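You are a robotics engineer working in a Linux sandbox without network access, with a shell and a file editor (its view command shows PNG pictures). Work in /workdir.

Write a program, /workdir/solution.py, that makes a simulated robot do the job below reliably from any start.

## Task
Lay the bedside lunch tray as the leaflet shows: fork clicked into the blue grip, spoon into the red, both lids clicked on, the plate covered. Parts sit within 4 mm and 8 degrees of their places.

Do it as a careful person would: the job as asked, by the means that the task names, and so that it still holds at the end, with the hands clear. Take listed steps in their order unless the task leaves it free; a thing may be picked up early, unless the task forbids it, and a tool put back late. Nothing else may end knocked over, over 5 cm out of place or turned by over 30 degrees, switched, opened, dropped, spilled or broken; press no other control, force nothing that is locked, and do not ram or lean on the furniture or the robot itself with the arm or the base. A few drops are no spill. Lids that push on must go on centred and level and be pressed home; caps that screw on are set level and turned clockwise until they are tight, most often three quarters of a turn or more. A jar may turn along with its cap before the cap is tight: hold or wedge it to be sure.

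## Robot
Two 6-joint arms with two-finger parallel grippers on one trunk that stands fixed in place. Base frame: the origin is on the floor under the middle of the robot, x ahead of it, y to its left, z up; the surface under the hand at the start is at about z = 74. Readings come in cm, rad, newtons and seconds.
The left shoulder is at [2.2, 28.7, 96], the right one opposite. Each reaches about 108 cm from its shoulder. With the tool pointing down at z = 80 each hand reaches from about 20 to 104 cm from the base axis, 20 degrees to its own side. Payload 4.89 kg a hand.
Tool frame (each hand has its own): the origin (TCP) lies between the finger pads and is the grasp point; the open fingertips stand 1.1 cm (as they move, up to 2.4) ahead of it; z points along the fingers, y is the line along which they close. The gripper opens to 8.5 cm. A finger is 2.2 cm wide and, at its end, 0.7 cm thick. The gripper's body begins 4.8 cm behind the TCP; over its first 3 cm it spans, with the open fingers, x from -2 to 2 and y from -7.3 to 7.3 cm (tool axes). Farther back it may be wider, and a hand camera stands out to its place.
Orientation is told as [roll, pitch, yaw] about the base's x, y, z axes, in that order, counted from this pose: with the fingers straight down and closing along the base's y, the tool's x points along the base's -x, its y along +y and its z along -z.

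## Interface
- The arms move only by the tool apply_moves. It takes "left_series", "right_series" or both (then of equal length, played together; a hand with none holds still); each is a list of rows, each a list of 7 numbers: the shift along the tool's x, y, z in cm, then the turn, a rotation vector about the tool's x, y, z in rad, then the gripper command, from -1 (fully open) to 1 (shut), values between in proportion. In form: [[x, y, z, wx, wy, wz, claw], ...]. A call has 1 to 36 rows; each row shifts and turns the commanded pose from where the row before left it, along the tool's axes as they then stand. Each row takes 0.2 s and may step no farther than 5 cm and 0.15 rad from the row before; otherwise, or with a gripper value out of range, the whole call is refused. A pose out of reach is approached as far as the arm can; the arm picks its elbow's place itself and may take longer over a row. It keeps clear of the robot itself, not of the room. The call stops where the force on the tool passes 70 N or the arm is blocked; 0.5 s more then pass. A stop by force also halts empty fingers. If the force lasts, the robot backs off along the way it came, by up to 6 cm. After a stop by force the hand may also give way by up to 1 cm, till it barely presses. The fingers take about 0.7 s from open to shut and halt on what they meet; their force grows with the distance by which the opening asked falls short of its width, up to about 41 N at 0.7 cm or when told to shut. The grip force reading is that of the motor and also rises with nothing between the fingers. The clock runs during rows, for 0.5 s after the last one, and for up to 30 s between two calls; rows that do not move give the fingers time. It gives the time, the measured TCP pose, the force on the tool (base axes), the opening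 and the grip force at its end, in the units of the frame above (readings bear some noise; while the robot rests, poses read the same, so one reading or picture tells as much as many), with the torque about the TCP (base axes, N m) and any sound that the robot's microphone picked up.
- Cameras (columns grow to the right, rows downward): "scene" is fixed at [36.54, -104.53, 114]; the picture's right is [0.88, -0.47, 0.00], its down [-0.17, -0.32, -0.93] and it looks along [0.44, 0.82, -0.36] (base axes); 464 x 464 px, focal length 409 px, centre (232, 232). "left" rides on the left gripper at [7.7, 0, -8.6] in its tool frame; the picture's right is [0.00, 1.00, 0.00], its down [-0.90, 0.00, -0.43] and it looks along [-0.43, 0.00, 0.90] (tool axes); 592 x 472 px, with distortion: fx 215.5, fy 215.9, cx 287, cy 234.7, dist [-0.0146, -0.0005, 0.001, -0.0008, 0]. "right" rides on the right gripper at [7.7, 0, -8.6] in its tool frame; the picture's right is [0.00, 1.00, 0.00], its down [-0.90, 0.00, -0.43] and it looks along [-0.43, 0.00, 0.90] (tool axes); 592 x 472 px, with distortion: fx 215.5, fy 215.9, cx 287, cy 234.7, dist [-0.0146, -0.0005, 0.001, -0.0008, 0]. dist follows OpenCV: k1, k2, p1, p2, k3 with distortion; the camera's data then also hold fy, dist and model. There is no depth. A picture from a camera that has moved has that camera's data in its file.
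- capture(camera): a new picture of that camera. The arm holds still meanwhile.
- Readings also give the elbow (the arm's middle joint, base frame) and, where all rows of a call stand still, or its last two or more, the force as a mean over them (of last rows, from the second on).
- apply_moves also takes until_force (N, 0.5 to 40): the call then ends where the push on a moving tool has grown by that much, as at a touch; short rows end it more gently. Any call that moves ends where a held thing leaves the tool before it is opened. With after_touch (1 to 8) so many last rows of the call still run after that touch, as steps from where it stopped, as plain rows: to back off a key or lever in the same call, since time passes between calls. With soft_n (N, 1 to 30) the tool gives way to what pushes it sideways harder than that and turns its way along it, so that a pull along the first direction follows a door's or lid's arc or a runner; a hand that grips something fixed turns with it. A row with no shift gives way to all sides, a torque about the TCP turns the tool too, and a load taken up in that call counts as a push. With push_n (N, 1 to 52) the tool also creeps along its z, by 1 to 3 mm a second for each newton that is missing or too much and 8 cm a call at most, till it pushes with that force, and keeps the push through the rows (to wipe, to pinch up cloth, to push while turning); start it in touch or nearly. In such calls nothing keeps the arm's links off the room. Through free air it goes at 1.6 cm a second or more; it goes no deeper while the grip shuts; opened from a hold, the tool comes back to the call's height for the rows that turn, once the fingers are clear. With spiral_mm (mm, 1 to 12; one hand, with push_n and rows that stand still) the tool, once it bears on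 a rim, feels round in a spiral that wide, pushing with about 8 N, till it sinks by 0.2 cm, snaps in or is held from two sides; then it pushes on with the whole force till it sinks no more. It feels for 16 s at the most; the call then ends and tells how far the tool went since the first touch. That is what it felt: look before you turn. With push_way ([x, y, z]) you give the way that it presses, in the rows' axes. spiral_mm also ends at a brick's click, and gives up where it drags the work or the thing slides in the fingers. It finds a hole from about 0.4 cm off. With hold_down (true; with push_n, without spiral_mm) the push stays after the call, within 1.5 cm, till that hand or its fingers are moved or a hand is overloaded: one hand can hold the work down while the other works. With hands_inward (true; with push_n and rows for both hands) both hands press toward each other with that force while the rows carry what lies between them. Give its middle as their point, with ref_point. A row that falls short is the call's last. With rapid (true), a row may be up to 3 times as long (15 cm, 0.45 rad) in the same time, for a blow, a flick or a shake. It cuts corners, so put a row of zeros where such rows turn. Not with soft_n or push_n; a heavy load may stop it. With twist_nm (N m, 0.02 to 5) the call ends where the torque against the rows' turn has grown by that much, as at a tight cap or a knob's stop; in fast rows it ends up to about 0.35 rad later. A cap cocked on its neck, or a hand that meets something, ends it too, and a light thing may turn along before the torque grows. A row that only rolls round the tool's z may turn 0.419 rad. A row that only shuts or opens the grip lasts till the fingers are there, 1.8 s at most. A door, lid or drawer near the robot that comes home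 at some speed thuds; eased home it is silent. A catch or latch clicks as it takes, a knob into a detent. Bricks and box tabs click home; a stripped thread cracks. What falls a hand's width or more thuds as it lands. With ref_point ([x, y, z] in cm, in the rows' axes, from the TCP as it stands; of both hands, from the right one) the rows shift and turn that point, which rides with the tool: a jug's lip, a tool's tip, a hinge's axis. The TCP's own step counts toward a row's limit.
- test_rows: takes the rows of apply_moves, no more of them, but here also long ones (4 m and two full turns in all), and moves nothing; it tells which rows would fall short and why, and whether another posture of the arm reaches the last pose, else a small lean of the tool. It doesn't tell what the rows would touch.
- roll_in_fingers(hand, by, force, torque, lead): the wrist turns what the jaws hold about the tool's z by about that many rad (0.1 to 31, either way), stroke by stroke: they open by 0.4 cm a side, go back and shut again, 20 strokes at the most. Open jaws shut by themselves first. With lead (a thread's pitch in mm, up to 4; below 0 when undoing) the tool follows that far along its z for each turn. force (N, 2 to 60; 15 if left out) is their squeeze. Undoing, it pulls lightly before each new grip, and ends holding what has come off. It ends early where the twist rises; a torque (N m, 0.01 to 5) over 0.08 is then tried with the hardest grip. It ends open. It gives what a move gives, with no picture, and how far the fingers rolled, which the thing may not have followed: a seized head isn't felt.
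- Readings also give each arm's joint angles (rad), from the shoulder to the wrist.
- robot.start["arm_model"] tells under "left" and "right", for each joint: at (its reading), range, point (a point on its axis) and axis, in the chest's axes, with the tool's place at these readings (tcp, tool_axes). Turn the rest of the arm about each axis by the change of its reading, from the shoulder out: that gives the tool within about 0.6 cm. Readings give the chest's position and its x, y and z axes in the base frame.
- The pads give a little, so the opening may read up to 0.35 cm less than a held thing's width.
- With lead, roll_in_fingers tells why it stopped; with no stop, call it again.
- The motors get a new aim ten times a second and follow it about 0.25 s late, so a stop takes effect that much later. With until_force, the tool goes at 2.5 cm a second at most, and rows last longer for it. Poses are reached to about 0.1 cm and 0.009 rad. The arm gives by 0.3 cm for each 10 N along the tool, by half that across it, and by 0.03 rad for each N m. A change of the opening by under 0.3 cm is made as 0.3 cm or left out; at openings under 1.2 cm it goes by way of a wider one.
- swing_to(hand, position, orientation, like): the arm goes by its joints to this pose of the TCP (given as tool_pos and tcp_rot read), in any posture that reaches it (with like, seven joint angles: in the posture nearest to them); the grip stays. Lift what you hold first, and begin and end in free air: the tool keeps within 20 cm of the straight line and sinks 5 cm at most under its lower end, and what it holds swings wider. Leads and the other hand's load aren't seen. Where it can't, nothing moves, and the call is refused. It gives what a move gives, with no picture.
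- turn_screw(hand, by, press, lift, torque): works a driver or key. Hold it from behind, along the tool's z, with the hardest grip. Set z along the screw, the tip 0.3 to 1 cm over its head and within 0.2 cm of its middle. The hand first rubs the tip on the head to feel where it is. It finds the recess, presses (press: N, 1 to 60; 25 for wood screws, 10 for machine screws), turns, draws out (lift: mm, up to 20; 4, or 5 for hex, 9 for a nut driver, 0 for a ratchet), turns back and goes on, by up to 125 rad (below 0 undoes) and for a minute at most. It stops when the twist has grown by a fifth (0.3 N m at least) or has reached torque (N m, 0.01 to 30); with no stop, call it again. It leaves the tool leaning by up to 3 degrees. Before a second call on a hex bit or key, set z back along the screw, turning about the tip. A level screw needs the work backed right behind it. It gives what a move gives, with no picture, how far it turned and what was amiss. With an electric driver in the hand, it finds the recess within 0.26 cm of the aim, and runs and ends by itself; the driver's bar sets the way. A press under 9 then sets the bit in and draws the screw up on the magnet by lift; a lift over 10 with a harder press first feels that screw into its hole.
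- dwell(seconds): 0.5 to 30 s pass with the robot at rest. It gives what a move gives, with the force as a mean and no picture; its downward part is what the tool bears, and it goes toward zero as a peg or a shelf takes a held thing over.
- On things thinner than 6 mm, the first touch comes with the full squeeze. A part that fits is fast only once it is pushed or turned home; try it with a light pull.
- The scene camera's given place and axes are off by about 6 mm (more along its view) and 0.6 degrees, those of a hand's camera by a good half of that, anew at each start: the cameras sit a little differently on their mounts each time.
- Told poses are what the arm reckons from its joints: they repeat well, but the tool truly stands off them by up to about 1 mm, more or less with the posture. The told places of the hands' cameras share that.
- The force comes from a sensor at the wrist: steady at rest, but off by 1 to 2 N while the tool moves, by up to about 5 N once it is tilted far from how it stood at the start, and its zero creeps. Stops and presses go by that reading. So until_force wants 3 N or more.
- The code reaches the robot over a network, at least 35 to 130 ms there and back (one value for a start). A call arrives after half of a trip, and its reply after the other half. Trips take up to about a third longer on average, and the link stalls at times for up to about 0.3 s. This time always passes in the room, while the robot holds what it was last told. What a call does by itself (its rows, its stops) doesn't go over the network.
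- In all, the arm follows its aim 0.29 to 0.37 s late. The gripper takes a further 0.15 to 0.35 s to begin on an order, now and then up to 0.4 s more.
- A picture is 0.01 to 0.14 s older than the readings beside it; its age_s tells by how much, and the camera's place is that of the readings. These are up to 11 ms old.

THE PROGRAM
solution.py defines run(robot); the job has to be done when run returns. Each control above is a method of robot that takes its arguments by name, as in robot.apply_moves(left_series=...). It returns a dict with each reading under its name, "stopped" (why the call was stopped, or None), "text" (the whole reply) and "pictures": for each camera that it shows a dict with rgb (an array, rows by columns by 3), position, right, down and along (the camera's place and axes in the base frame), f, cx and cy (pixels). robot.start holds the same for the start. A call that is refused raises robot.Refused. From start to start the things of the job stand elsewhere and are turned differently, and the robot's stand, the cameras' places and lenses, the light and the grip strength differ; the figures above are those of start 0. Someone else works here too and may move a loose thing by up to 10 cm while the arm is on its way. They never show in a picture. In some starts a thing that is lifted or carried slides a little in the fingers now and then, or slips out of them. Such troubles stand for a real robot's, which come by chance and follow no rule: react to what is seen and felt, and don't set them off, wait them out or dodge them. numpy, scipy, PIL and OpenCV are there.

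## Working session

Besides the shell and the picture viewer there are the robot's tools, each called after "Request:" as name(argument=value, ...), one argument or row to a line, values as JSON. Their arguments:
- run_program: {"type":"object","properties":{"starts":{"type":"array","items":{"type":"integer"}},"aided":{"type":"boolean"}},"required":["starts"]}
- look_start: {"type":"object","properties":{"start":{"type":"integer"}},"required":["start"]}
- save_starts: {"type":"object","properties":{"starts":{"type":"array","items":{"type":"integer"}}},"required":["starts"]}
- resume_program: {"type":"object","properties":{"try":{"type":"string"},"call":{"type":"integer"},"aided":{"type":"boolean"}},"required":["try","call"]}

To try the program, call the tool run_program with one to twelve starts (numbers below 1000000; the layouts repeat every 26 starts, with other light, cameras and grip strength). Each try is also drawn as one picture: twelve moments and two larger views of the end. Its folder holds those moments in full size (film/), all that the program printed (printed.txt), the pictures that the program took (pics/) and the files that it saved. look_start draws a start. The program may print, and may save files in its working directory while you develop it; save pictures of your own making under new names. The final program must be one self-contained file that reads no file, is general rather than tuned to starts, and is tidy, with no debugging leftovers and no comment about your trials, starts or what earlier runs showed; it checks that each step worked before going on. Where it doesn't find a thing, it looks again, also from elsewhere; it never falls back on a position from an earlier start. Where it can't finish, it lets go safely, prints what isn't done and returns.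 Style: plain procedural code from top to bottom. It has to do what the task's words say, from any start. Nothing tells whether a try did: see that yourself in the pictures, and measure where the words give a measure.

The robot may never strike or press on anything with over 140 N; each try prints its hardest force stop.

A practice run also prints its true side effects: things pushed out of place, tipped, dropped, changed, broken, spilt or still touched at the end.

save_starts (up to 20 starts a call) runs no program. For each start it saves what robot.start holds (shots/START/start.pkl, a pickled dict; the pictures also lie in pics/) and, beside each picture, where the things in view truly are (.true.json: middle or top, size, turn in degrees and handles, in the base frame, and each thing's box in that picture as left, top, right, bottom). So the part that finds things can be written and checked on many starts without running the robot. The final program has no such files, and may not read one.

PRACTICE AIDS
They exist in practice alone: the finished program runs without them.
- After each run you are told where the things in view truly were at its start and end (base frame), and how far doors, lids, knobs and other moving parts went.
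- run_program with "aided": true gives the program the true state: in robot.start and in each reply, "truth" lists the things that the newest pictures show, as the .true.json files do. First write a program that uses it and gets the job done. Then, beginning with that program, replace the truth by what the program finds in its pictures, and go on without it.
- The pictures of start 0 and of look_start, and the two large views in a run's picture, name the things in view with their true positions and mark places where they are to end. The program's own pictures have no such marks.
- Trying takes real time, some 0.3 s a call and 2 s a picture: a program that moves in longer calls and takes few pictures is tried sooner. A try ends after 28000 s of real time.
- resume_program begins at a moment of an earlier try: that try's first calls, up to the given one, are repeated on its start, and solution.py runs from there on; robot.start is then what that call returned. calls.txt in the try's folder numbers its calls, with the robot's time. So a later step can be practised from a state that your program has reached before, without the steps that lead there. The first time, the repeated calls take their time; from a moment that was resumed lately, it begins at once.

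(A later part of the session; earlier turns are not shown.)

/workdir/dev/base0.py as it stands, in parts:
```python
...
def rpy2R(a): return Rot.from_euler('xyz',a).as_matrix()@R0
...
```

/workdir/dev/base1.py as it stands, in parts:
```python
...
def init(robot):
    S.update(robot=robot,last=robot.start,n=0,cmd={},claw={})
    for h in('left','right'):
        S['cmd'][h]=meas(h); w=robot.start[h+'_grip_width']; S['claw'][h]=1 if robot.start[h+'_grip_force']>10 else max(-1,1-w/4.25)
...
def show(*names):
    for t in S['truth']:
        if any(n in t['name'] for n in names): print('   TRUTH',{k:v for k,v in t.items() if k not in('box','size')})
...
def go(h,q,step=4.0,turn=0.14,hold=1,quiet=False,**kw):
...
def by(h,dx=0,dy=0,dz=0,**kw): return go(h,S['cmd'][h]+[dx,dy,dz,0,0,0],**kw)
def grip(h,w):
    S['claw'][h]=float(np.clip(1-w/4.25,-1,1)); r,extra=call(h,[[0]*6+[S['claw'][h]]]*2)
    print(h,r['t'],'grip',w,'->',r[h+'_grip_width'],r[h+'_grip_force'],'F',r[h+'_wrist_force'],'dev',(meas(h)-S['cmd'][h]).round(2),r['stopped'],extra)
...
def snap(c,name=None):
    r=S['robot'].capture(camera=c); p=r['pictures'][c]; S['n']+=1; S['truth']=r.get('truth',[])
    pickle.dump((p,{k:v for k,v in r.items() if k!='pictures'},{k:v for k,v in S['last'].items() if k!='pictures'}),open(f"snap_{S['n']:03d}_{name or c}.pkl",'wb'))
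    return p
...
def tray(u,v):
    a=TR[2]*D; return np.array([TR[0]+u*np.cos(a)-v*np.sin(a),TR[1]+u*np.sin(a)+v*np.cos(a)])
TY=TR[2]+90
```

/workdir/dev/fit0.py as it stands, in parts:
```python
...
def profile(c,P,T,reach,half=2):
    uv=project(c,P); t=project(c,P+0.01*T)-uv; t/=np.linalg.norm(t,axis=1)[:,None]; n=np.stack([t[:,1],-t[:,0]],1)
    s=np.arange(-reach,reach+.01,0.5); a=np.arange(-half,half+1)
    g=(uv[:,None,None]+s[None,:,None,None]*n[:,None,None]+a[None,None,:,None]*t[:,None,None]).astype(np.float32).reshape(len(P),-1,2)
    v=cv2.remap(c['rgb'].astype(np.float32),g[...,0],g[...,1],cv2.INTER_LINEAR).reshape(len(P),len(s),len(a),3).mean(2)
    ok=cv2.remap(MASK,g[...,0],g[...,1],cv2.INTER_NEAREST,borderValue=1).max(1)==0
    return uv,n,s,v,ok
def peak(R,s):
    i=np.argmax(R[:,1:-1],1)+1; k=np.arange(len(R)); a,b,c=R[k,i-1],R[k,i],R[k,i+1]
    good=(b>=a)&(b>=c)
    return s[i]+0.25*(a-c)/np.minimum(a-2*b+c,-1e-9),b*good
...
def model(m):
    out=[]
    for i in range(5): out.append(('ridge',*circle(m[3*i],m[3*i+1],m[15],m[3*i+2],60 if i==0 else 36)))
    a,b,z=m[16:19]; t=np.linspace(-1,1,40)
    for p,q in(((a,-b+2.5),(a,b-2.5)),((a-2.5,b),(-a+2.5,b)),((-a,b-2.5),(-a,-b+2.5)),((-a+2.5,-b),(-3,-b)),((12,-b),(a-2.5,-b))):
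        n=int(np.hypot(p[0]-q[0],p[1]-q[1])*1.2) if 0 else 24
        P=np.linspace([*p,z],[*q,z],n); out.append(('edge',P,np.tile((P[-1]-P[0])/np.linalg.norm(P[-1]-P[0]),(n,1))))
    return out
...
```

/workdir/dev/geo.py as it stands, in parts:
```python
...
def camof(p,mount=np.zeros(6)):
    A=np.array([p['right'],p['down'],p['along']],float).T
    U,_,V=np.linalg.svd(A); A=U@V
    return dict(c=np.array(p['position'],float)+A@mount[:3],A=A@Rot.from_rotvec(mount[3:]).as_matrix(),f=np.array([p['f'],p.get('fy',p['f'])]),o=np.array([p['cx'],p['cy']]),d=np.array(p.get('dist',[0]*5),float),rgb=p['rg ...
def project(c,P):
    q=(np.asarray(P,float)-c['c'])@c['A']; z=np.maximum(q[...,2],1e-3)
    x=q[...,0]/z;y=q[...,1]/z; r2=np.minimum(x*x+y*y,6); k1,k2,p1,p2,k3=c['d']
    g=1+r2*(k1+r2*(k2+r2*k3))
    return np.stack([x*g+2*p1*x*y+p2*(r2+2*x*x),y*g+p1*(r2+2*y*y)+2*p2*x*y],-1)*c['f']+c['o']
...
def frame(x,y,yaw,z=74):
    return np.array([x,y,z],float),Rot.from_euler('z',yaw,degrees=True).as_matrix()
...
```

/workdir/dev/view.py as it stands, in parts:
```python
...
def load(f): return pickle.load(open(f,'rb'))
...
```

```bash
cd /workdir; cut -c1-230 runs/008*/printed.txt | head -36; python3 dev/view.py 0.6 runs/008*/snap_00[3-8]*.pkl runs/008*/snap_01[2-4]*.pkl
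```

```text
right 2.3 go [ 50. -55. 105.] err [-0.01 -0.04 -0.02] [0.002 0.    0.   ] F [0.2, 1.1, 0.3] T [-0.18, 0.04, -0.04] w 8.51 0.0 None []
left 3.8 go [ 60.  20. 100.] err [ 0.05 -0.03 -0.01] [-0.002  0.002  0.   ] F [0.2, -0.2, 0.2] T [0.04, 0.01, 0.0] w 8.51 0.0 None []
[ 52.49  20.01 108.59] [ 7.57718487  0.02283021 -8.58492564]
left 5.3 still [ 60.04  19.96 100.     0.     0.     0.  ] F [0.2, 0.2, 0.3] T [-0.02, 0.01, 0.0] w 8.51 None []
[ 52.49  20.   108.59] [ 7.55  0.04 -8.59]
left 7.1 grip 5.5 -> 5.53 0.1 F [-0.1, 0.0, -0.3] dev [ 0.04 -0.04  0.    0.    0.    0.  ] None []
left 9.8 go [53.95 50.6  92.  ] err [ 0.03 -0.02 -0.04] [ 0.003  0.    -0.007] F [-0.5, -1.5, -0.3] T [0.2, -0.15, 0.17] w 5.53 0.0 None []
left 11.0 go [55.95 50.6  85.  ] err [ 0.   -0.03 -0.05] [ 0.003  0.    -0.007] F [-0.8, -1.0, -0.6] T [0.14, -0.22, 0.1] w 5.53 0.1 None []
left 13.2 go [59.25 50.6  80.7 ] err [-0.02  0.02 -0.03] [ 0.004  0.001 -0.005] F [-1.2, -1.1, -0.4] T [0.15, -0.23, 0.12] w 5.53 0.0 None []
left 14.9 grip 0 -> 2.75 27.5 F [-1.3, -0.6, -0.3] dev [-0.02  0.03 -0.03  0.    0.   -0.  ] None []
left 16.8 go [59.25 50.6  90.7 ] err [ 0.    0.   -0.07] [ 0.002  0.001 -0.005] F [-1.2, -1.1, -2.7] T [0.16, -0.35, 0.1] w 2.75 27.3 None []
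   TRUTH {'name': 'weighted grip', 'centre': [61.4, 41.3, 79.0], 'yaw': -47.0, 'tilt': 0, 'foot_top_z': [74.0, 84.0]}
   TRUTH {'name': 'weighted grip', 'centre': [59.9, 50.7, 89.0], 'yaw': -132.0, 'tilt': 0, 'foot_top_z': [84.0, 94.0]}
left 17.9 still [ 5.925e+01  5.060e+01  9.063e+01  4.000e-03 -7.840e-01 -5.000e-03] F [-1.0, -1.1, -2.4] T [0.15, -0.29, 0.11] w 2.75 None []
left 22.0 go [ 54.93 -13.17  88.  ] err [-0.07 -0.03 -0.06] [ 0.    -0.    -0.002] F [2.3, 1.4, -0.4] T [-0.15, 0.21, 0.21] w 2.75 27.6 None []
left 23.7 go [ 54.93 -13.17  80.  ] err [-0.04 -0.04 -0.06] [ 0.002 -0.002 -0.002] F [2.1, 0.9, -0.2] T [-0.1, 0.18, 0.16] w 2.75 27.4 None []
   TRUTH {'name': 'weighted grip', 'centre': [61.4, 41.3, 79.0], 'yaw': -47.0, 'tilt': 0, 'foot_top_z': [74.0, 84.0]}
   TRUTH {'name': 'weighted grip', 'centre': [53.3, -13.1, 79.3], 'yaw': -92.0, 'tilt': 90, 'foot_top_z': [77.3, 81.2]}
left 26.4 go [ 54.93 -13.17  76.8 ] err [-0.02  0.02  0.82] [ 0.002 -0.002 -0.004] F [2.1, 1.9, 0.9] T [-0.04, 0.24, -0.01] w 2.75 27.3 stopped in row 10 (left hand): the force on the tool changed by as much as was asked; the comm
left 27.4 still [ 5.491e+01 -1.315e+01  7.762e+01  2.000e-03  7.850e-01 -4.000e-02] F [1.9, 2.6, 0.1] T [-0.05, 0.22, 0.0] w 2.75 None []
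   TRUTH {'name': 'weighted grip', 'centre': [61.4, 41.3, 79.0], 'yaw': -47.0, 'tilt': 0, 'foot_top_z': [74.0, 84.0]}
   TRUTH {'name': 'weighted grip', 'centre': [53.3, -13.1, 76.9], 'yaw': -92.0, 'tilt': 90, 'foot_top_z': [74.9, 78.9]}
left 29.2 grip 3.9 -> 3.92 0.0 F [2.3, 0.9, 0.7] dev [ 0.05 -0.03  0.    0.    0.    0.  ] None []
left 31.1 go [ 54.91 -13.15  87.62] err [ 0.07 -0.06  0.04] [0.    0.002 0.003] F [1.6, 0.9, 0.2] T [-0.1, 0.22, 0.14] w 3.92 0.0 None []
left 32.8 grip 8.5 -> 8.51 0.2 F [2.2, 1.0, 0.3] dev [ 0.07 -0.06  0.03  0.    0.    0.  ] None []
   TRUTH {'name': 'bedside tray', 'centre': [61.3, -6.6, 75.5], 'yaw': -92.0, 'tilt': 0, 'foot_top_z': [74.0, 76.9]}
   TRUTH {'name': 'weighted grip', 'centre': [61.4, 41.3, 79.0], 'yaw': -47.0, 'tilt': 0, 'foot_top_z': [74.0, 84.0]}
   TRUTH {'name': 'weighted grip', 'centre': [53.3, -12.9, 76.6], 'yaw': -92.0, 'tilt': 90, 'foot_top_z': [74.6, 78.6]}
left 34.1 go [ 54.91 -13.15  95.62] err [ 0.02 -0.03  0.07] [-0.002  0.001  0.003] F [1.8, 0.6, 0.5] T [-0.06, 0.21, 0.1] w 8.51 0.0 None []
left 35.8 grip 5.5 -> 5.53 0.1 F [1.8, 1.0, 0.4] dev [ 0.01 -0.03  0.04  0.    0.    0.  ] None []
left 39.6 go [55.45 41.25 92.  ] err [-0.24 -0.02 -0.06] [0.002 0.003 0.007] F [-0.7, -1.2, -0.9] T [0.17, -0.24, 0.12] w 5.53 0.1 None []
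left 40.9 go [57.45 41.25 85.  ] err [-0.21 -0.07 -0.1 ] [0.002 0.003 0.007] F [-1.1, -0.7, -1.0] T [0.12, -0.29, 0.08] w 5.53 0.1 None []
left 43.0 go [60.75 41.25 80.7 ] err [-0.24 -0.03 -0.16] [0.    0.003 0.007] F [-1.3, -0.8, -0.8] T [0.13, -0.28, 0.1] w 5.53 0.1 None []
left 44.7 grip 0 -> 2.75 27.8 F [-1.1, -1.1, -0.6] dev [-0.24 -0.04 -0.16  0.    0.    0.01] None []
left 46.6 go [60.75 41.25 90.7 ] err [-0.18 -0.01 -0.16] [0.    0.003 0.009] F [-0.5, -0.7, -2.5] T [0.12, -0.25, 0.07] w 2.75 28.2 None []
   TRUTH {'name': 'weighted grip', 'centre': [61.4, 41.3, 89.0], 'yaw': -47.0, 'tilt': 0, 'foot_top_z': [84.0, 94.0]}
```

View /workdir/tmp/a.png

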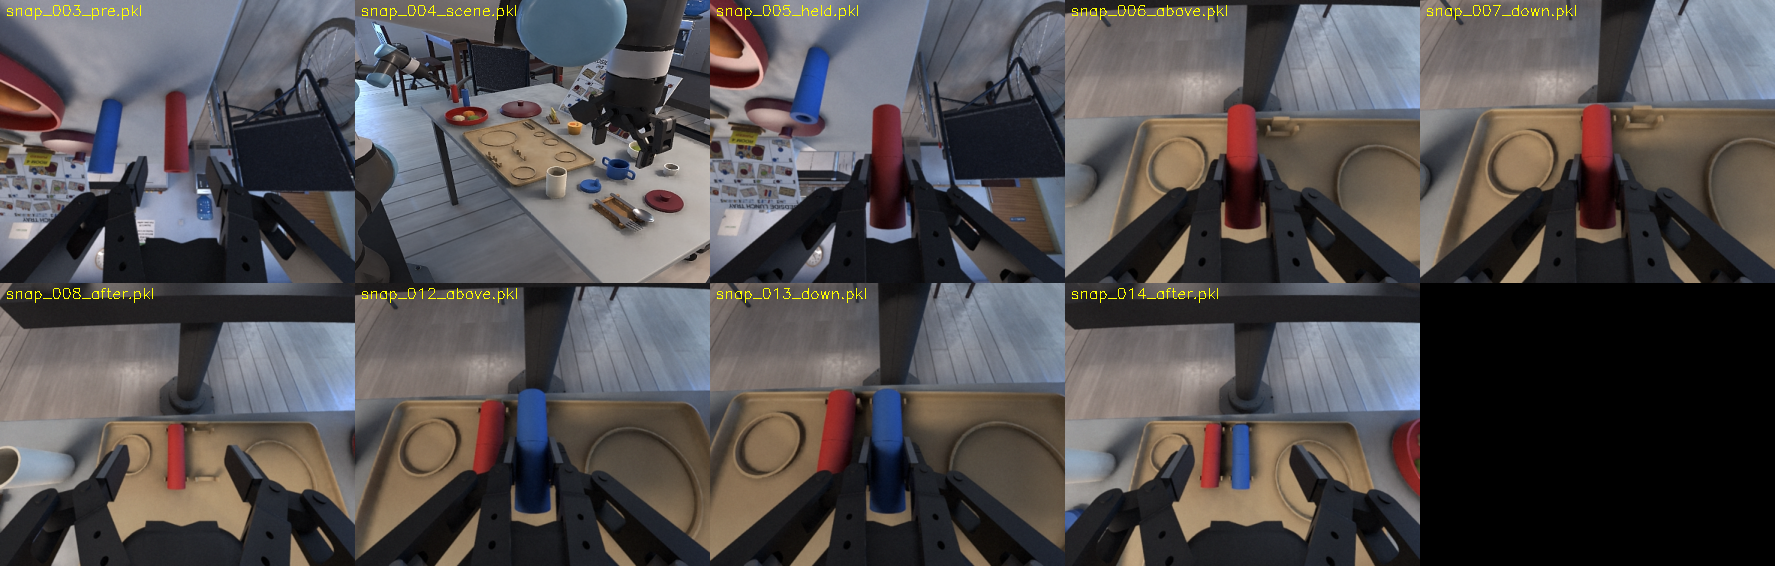

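```bash
cd /workdir; cat > dev/fit1.py <<'E'
import sys; sys.path.insert(0,'/workdir/dev')
from fit0 import *
from base0 import rpy2R
a=np.arcsin(0.4303)
def viatool(p,l,hn,k=1):
    R=rpy2R(l[hn+'_tcp_rot']); t=np.array(l[hn+'_tool_pos'])
    q=dict(position=t+R@[7.685,0,-8.566],right=R@[0,1,0],down=R@[-np.cos(a),0,-np.sin(a)],along=R@[-np.sin(a),0,np.cos(a)])
    return {**p,**{n:k*v+(1-k)*np.array(p[n]) for n,v in q.items()}}
fs=sorted(glob.glob('runs/007_start12/snap*.pkl'))+sorted(glob.glob('runs/006_start12/snap*.pkl'))[:2]
hand=[0]*8+[1]*8+[0]*2
L=[load(f) for f in fs]
x0=load('tmp/cal12.pkl')
def world(x):
    o,R=frame(*x[12:15]); return [(k,P@R.T+o,T@R.T) for k,P,T in model(x[15:])]
pics=[l[0] for l in L]
obs=[]
for p,h in zip(pics,hand):
    c=camof(p,x0[6*h:6*h+6]); o=[]
    for k,P,T in world(x0):
        uv,n,s,v,ok=profile(c,P,T,6)
        R=-gaussian_filter1d(np.log(v.sum(2)+10),2.6,axis=1,order=2,mode='nearest') if k=='ridge' else gaussian_filter1d((v[...,0]-v[...,2])/(v.sum(2)+30),2,axis=1,order=1,mode='nearest')
        d,w=peak(R[:,5:-5],s[5:-5]); w=np.clip(w/(0.006 if k=='ridge' else 0.01),0,1)*ok
        o.append((uv+d[:,None]*n,n,w))
    obs.append([np.concatenate(a) for a in zip(*o)])
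for kk in(0,0.5,1):
    pics=[viatool(l[0],l[2],['right','left'][h],kk) for l,h in zip(L,hand)]
    def res(x):
        P=np.concatenate([a[1] for a in world(x)])
        return np.concatenate([((project(camof(p,x[6*h:6*h+6]),P)-q)*n).sum(1)*w for p,h,(q,n,w) in zip(pics,hand,obs)])
    x=least_squares(res,x0,loss='cauchy',f_scale=0.5,x_scale='jac').x
    r=res(x); print(kk,np.median(np.abs(r[r!=0])),np.round(x[:15],4).tolist(),np.round(x[15:],3).tolist(),np.round([np.median(np.abs(a[a!=0])) for a in np.split(r,18)],2),sep='\n ')
E
python3 dev/fit1.py
```

```text
0
 0.31819522425042907
 [0.0323, 0.2111, 0.1888, -0.0069, 0.0005, 0.0, -0.3924, 0.2589, 0.6682, 0.0017, -0.0036, -0.0028, 61.3162, -6.8484, -92.066]
 [-10.629, -4.016, 6.349, 14.562, -7.987, 3.355, 12.425, 7.864, 3.265, 1.077, 9.844, 2.598, -6.343, 9.835, 1.991, 1.173, 20.123, 14.083, 1.584]
 [0.28 0.39 0.47 0.37 0.31 0.36 0.21 0.22 0.19 0.2  0.53 0.6  0.29 0.38
 0.49 0.46 0.2  0.24]
0.5
 0.22160638832347251
 [0.021, 0.2085, 0.1896, -0.0067, 0.0005, 0.0003, -0.3715, 0.2605, 0.6547, 0.0012, -0.0038, -0.0032, 61.2749, -6.7763, -92.0399]
 [-10.608, -4.005, 6.349, 14.547, -7.98, 3.35, 12.431, 7.84, 3.255, 1.106, 9.83, 2.595, -6.304, 9.827, 1.988, 1.213, 20.088, 14.057, 1.633]
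 [0.3  0.22 0.26 0.32 0.26 0.35 0.16 0.17 0.15 0.19 0.2  0.23 0.21 0.24
 0.31 0.23 0.13 0.19]
1
 0.2641120104773823
 [0.0014, 0.2018, 0.1878, -0.0066, 0.0006, 0.0011, -0.3469, 0.2928, 0.6379, 0.0015, -0.0044, -0.0033, 61.2319, -6.719, -92.0337]
 [-10.593, -4.0, 6.349, 14.52, -7.972, 3.345, 12.43, 7.826, 3.251, 1.122, 9.822, 2.592, -6.277, 9.822, 1.987, 1.256, 20.057, 14.035, 1.683]
 [0.29 0.31 0.35 0.41 0.31 0.37 0.19 0.16 0.23 0.23 0.29 0.58 0.29 0.21
 0.18 0.15 0.21 0.2 ]
```

```bash
cd /workdir; cat dev/base1.py > solution.py; cat >> solution.py <<'E'
def run(robot):
    init(robot)
    h='right'
    for nm,(x,y),u in(('fork',(60.5,-42.15-6.6),1.6),('spoon',(65.5,-42.15-6.6),6.4)):
        grip(h,3)
        go(h,P(x,y,90,0,-90)); go(h,P(x,y,80,0,-90)); snap(h,'pre')
        go(h,P(x,y,77.4,0,-90),step=0.5,until_force=5); grip(h,0); show(nm); by(h,dz=4,step=1); by(h,dz=8); snap(h,'held'); show(nm)
        t=tray(u,-3+6.6+1)
        go(h,P(*t,89,0,TY)); go(h,P(*t,78.4,0,TY),step=2); snap(h,'above'); show(nm,'grip')
        for i in range(12):
            t=tray(u,-3+6.6+0.5-0.5*i)
            r=go(h,P(*t,78.4,0,TY),step=0.25,until_force=15)
            if r['stopped']: break
        snap(h,'in'); show(nm,'grip','tray')
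        grip(h,3); by(h,dz=10,step=2); snap(h,'after'); show(nm,'grip','tray')
    go(h,P(55,-45,100))
E
```

```text
(no output)
```

Request:
resume_program(
  try="runs/008_start12",
  call=48,
  aided=true,
)

```text
start 12: the program ran to its end; ended at 145 s after 57 calls; force stops 0; side effects: none; picture: runs/009_start12/film.png
truly, at the start (base frame, cm): bedside tray middle [61.3, -6.6, 75.5], turned -92.0 degrees; lipped plate middle [56.0, 28.0, 75.6], turned -84.0 degrees; pea soup bowl middle [89.1, -30.8, 76.3], turned 91.0 degrees; two-handled holder middle [74.8, -34.9, 76.5], turned 92.0 degrees; peach dessert pot middle [83.3, -5.1, 76.2], turned 49.0 degrees; tablet cup middle [88.2, -42.3, 75.5], turned -13.0 degrees; plate cover middle [78.9, 25.4, 76.8], turned -96.0 degrees; feeding beaker middle [54.8, -33.5, 78.6], turned -116.0 degrees; diet card middle [83.8, 8.8, 77.3], turned -113.0 degrees; weighted grip middle [61.4, 41.3, 79.0], turned -47.0 degrees; weighted grip middle [59.9, 50.7, 79.0], turned -132.0 degrees; short fork middle [60.5, -49.0, 75.8], turned 0.0 degrees; short spoon middle [65.5, -48.7, 75.5], turned 0.0 degrees; soup bowl lid middle [75.3, -50.6, 75.5], turned -20.0 degrees; spout lid middle [64.3, -36.0, 75.7], turned 53.0 degrees; cutlery rest middle [63.0, -48.3, 74.7], turned -90.0 degrees
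truly, at the end (base frame, cm): bedside tray middle [61.3, -6.6, 75.5], turned -92.0 degrees; lipped plate middle [56.0, 28.0, 75.6], turned -84.0 degrees; pea soup bowl middle [89.1, -30.8, 76.3], turned 91.0 degrees; two-handled holder middle [74.8, -34.9, 76.5], turned 92.0 degrees; peach dessert pot middle [83.3, -5.1, 76.2], turned 49.0 degrees; tablet cup middle [88.2, -42.3, 75.5], turned -13.0 degrees; plate cover middle [78.9, 25.4, 76.8], turned -96.0 degrees; feeding beaker middle [54.8, -33.5, 78.6], turned -116.0 degrees; diet card middle [83.8, 8.8, 77.3], turned -113.0 degrees; weighted grip middle [53.1, -8.1, 76.6], turned -92.0 degrees; weighted grip middle [53.0, -12.9, 76.6], turned -92.0 degrees; short fork middle [60.2, -8.4, 76.7], turned 88.0 degrees; short spoon middle [59.8, -13.2, 76.4], turned 88.0 degrees; soup bowl lid middle [75.3, -50.6, 75.5], turned -20.0 degrees; spout lid middle [64.3, -36.0, 75.7], turned 53.0 degrees; cutlery rest middle [63.0, -48.3, 74.7], turned -90.0 degrees
5 None []
right 128.9 go [ 63.18 -13.32  78.4 ] err [-0.08  0.03 -0.01] [ 0.002 -0.002  0.001] F [0.9, 0.0, 0.4] T [-0.01, 0.13, 0.01] w 1.01 27.7 None []
right 130.2 go [ 62.68 -13.3   78.4 ] err [-0.08 -0.02  0.  ] [ 0.002 -0.002  0.   ] F [0.5, 0.0, -0.1] T [0.0, 0.09, -0.03] w 1.01 28.4 None []
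right 131.5 go [ 62.18 -13.28  78.4 ] err [-0.06  0.04 -0.01] [ 0.002 -0.002  0.001] F [0.7, 0.5, -0.4] T [-0.09, 0.14, -0.01] w 1.01 28.2 None []
right 132.8 go [ 61.68 -13.27  78.4 ] err [-0.13  0.04 -0.05] [0.002 0.    0.001] F [0.2, 0.3, 0.0] T [-0.03, 0.05, -0.03] w 1.01 27.8 None []
right 134.1 go [ 61.19 -13.25  78.4 ] err [-0.13 -0.02 -0.04] [ 0.002 -0.002 -0.001] F [1.4, 0.4, 0.1] T [-0.06, 0.19, -0.02] w 1.01 27.4 None []
right 135.3 go [ 60.69 -13.23  78.4 ] err [-0.17  0.07 -0.03] [ 0.002 -0.002  0.001] F [0.5, 0.3, 1.3] T [-0.02, 0.13, -0.02] w 1.01 28.1 None []
right 136.6 go [ 60.19 -13.21  78.4 ] err [-0.14  0.04 -0.04] [ 0.002 -0.002 -0.001] F [0.5, 0.5, 0.0] T [-0.08, 0.08, 0.01] w 1.01 27.8 None []
right 137.9 go [ 59.69 -13.19  78.4 ] err [-0.01  0.03  0.03] [ 0.002 -0.007 -0.001] F [6.4, 0.5, 0.5] T [-0.13, -0.04, 0.0] w 1.01 27.7 None []
   TRUTH {'name': 'bedside tray', 'centre': [61.3, -6.6, 75.5], 'yaw': -92.0, 'tilt': 0, 'foot_top_z': [74.0, 76.9]}
   TRUTH {'name': 'weighted grip', 'centre': [53.1, -8.1, 76.6], 'yaw': -92.0, 'tilt': 90, 'foot_top_z': [74.6, 78.6]}
   TRUTH {'name': 'weighted grip', 'centre': [53.0, -12.9, 76.6], 'yaw': -92.0, 'tilt': 90, 'foot_top_z': [74.6, 78.6]}
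   TRUTH {'name': 'short spoon', 'centre': [59.7, -13.2, 76.5], 'yaw': 88.0, 'tilt': 90, 'foot_top_z': [76.1, 76.8]}
right 140.5 grip 3 -> 2.95 0.1 F [0.4, 0.9, 0.5] dev [ 0.01  0.02  0.03  0.   -0.01 -0.  ] None []
right 142.4 go [ 59.69 -13.19  88.4 ] err [-0.22  0.04 -0.01] [ 0.    -0.002 -0.001] F [0.8, -0.4, -0.5] T [0.04, 0.12, 0.0] w 2.95 0.1 None []
   TRUTH {'name': 'bedside tray', 'centre': [61.3, -6.6, 75.5], 'yaw': -92.0, 'tilt': 0, 'foot_top_z': [74.0, 76.9]}
   TRUTH {'name': 'weighted grip', 'centre': [53.1, -8.1, 76.6], 'yaw': -92.0, 'tilt': 90, 'foot_top_z': [74.6, 78.6]}
   TRUTH {'name': 'weighted grip', 'centre': [53.0, -12.9, 76.6], 'yaw': -92.0, 'tilt': 90, 'foot_top_z': [74.6, 78.6]}
   TRUTH {'name': 'short spoon', 'centre': [59.8, -13.2, 76.4], 'yaw': 88.0, 'tilt': 91, 'foot_top_z': [75.9, 76.9]}
right 145.1 go [ 55. -45. 100.] err [-0.24 -0.05  0.03] [ 0.002 -0.002  0.   ] F [0.0, 1.2, 0.7] T [-0.16, 0.03, -0.02] w 2.95 0.0 None []
```

```bash
cd /workdir; cut -c1-250 runs/009*/printed.txt | head -32; python3 dev/view.py 0.75 runs/009*/snap_00[1-5]*.pkl runs/009*/snap_00[78]*.pkl runs/009*/snap_010*.pkl
```

```text
right 68.9 grip 3 -> 3.04 0.0 F [0.3, -0.1, 1.0] dev [-0.01  0.    0.    0.    0.    0.  ] None []
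right 72.2 go [ 60.5  -48.75  90.  ] err [ 0.02  0.   -0.08] [-0.002  0.001 -0.002] F [-1.1, -0.2, 0.9] T [0.01, -0.13, -0.01] w 3.04 0.0 None []
right 73.7 go [ 60.5  -48.75  80.  ] err [ 0.05  0.02 -0.02] [-0.002  0.001 -0.   ] F [-0.6, 0.9, 1.0] T [-0.16, -0.09, 0.02] w 3.04 0.1 None []
right 75.7 go [ 60.5  -48.75  77.4 ] err [-0.01  0.05  0.01] [-0.002  0.001 -0.   ] F [-0.1, 0.1, 1.0] T [-0.03, 0.0, -0.01] w 3.04 0.0 None []
right 77.3 grip 0 -> 1.01 27.6 F [-0.8, 1.0, 0.8] dev [ 0.02 -0.05 -0.01 -0.    0.   -0.  ] None []
   TRUTH {'name': 'short fork', 'centre': [60.5, -49.0, 75.8], 'yaw': 0.0, 'tilt': 90, 'foot_top_z': [75.4, 76.1]}
right 79.0 go [ 60.5  -48.75  81.4 ] err [ 0.   -0.02  0.05] [-0.002  0.001 -0.   ] F [0.6, 0.5, -0.4] T [-0.09, 0.1, -0.05] w 1.01 28.3 None []
right 80.3 go [ 60.5  -48.75  89.4 ] err [-0.04 -0.01 -0.01] [-0.002  0.001 -0.   ] F [0.1, -0.2, -0.3] T [0.01, 0.02, -0.03] w 1.01 27.7 None []
   TRUTH {'name': 'short fork', 'centre': [60.5, -49.0, 87.8], 'yaw': 0.0, 'tilt': 90, 'foot_top_z': [87.4, 88.1]}
right 83.5 go [65.86 -8.61 89.  ] err [ 0.01  0.01 -0.05] [ 0.003  0.003 -0.003] F [-0.7, -0.5, 0.5] T [0.07, -0.12, -0.03] w 1.01 27.9 None []
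right 85.5 go [65.86 -8.61 78.4 ] err [0.06 0.01 0.02] [ 0.003  0.001 -0.003] F [-0.4, 0.4, 0.6] T [-0.04, -0.04, -0.01] w 1.01 27.0 None []
   TRUTH {'name': 'weighted grip', 'centre': [53.7, -8.2, 76.6], 'yaw': -92.0, 'tilt': 90, 'foot_top_z': [74.6, 78.6]}
   TRUTH {'name': 'weighted grip', 'centre': [53.3, -13.0, 76.6], 'yaw': -92.0, 'tilt': 90, 'foot_top_z': [74.6, 78.6]}
   TRUTH {'name': 'short fork', 'centre': [66.1, -8.6, 76.8], 'yaw': 88.0, 'tilt': 90, 'foot_top_z': [76.4, 77.1]}
right 86.9 go [65.36 -8.59 78.4 ] err [-0.01  0.01 -0.04] [ 0.003  0.001 -0.003] F [0.5, 1.2, 0.4] T [-0.21, 0.11, 0.0] w 1.01 27.6 None []
right 88.2 go [64.86 -8.58 78.4 ] err [ 0.05  0.02 -0.06] [ 0.003  0.001 -0.003] F [0.7, 0.9, 0.1] T [-0.15, 0.1, -0.01] w 1.01 27.9 None []
right 89.5 go [64.36 -8.56 78.4 ] err [ 0.02  0.03 -0.03] [ 0.003  0.001 -0.003] F [0.4, 0.3, 0.3] T [-0.05, 0.05, -0.01] w 1.01 27.6 None []
right 90.8 go [63.86 -8.54 78.4 ] err [ 0.01 -0.01  0.  ] [ 0.003  0.001 -0.003] F [0.6, 0.7, 0.0] T [-0.12, 0.08, -0.02] w 1.01 28.0 None []
right 91.8 go [63.36 -8.52 78.4 ] err [ 0.04 -0.05 -0.03] [ 0.003  0.003 -0.003] F [0.6, 0.9, -0.1] T [-0.11, 0.1, -0.02] w 1.01 27.6 None []
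right 93.1 go [62.86 -8.5  78.4 ] err [-0.02  0.02 -0.06] [ 0.003  0.001 -0.003] F [0.8, 0.3, 0.1] T [-0.05, 0.12, -0.02] w 1.01 27.9 None []
right 94.4 go [62.36 -8.49 78.4 ] err [-0.03 -0.05 -0.01] [ 0.003  0.001 -0.003] F [0.1, 0.7, -0.6] T [-0.1, 0.02, -0.01] w 1.01 27.9 None []
right 95.7 go [61.86 -8.47 78.4 ] err [-0.03 -0.01 -0.04] [ 0.003  0.001 -0.003] F [0.8, 0.4, -0.4] T [-0.05, 0.14, -0.02] w 1.01 27.2 None []
right 97.0 go [61.36 -8.45 78.4 ] err [ 0.01  0.06 -0.03] [ 0.003  0.001 -0.003] F [0.5, 0.3, 0.6] T [-0.02, 0.08, 0.0] w 1.01 27.5 None []
right 98.3 go [60.86 -8.43 78.4 ] err [-0.04  0.02  0.01] [ 0.003  0.001 -0.003] F [0.0, 0.4, 0.0] T [-0.07, 0.01, -0.01] w 1.01 28.1 None []
right 99.6 go [60.36 -8.41 78.4 ] err [-0.07  0.02 -0.01] [ 0.003  0.001 -0.003] F [0.7, 0.7, 0.0] T [-0.11, 0.07, 0.0] w 1.01 27.8 None []
right 100.9 go [59.86 -8.4  78.4 ] err [ 0.06 -0.    0.02] [ 0.005 -0.002 -0.003] F [4.7, 1.0, -0.1] T [-0.13, 0.02, -0.02] w 1.01 27.9 None []
   TRUTH {'name': 'bedside tray', 'centre': [61.3, -6.6, 75.5], 'yaw': -92.0, 'tilt': 0, 'foot_top_z': [74.0, 76.9]}
   TRUTH {'name': 'weighted grip', 'centre': [53.1, -8.1, 76.6], 'yaw': -92.0, 'tilt': 90, 'foot_top_z': [74.6, 78.6]}
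   TRUTH {'name': 'weighted grip', 'centre': [53.3, -12.9, 76.6], 'yaw': -92.0, 'tilt': 90, 'foot_top_z': [74.6, 78.6]}
   TRUTH {'name': 'short fork', 'centre': [60.1, -8.4, 76.8], 'yaw': 88.0, 'tilt': 90, 'foot_top_z': [76.4, 77.2]}
right 102.8 grip 3 -> 2.95 0.1 F [1.2, 0.9, 0.4] dev [ 0.07 -0.    0.02  0.   -0.   -0.  ] None []
right 104.7 go [59.86 -8.4  88.4 ] err [-0.11 -0.01 -0.02] [ 0.005 -0.004 -0.003] F [0.3, 0.2, -0.3] T [-0.02, 0.06, -0.01] w 2.95 0.0 None []
```

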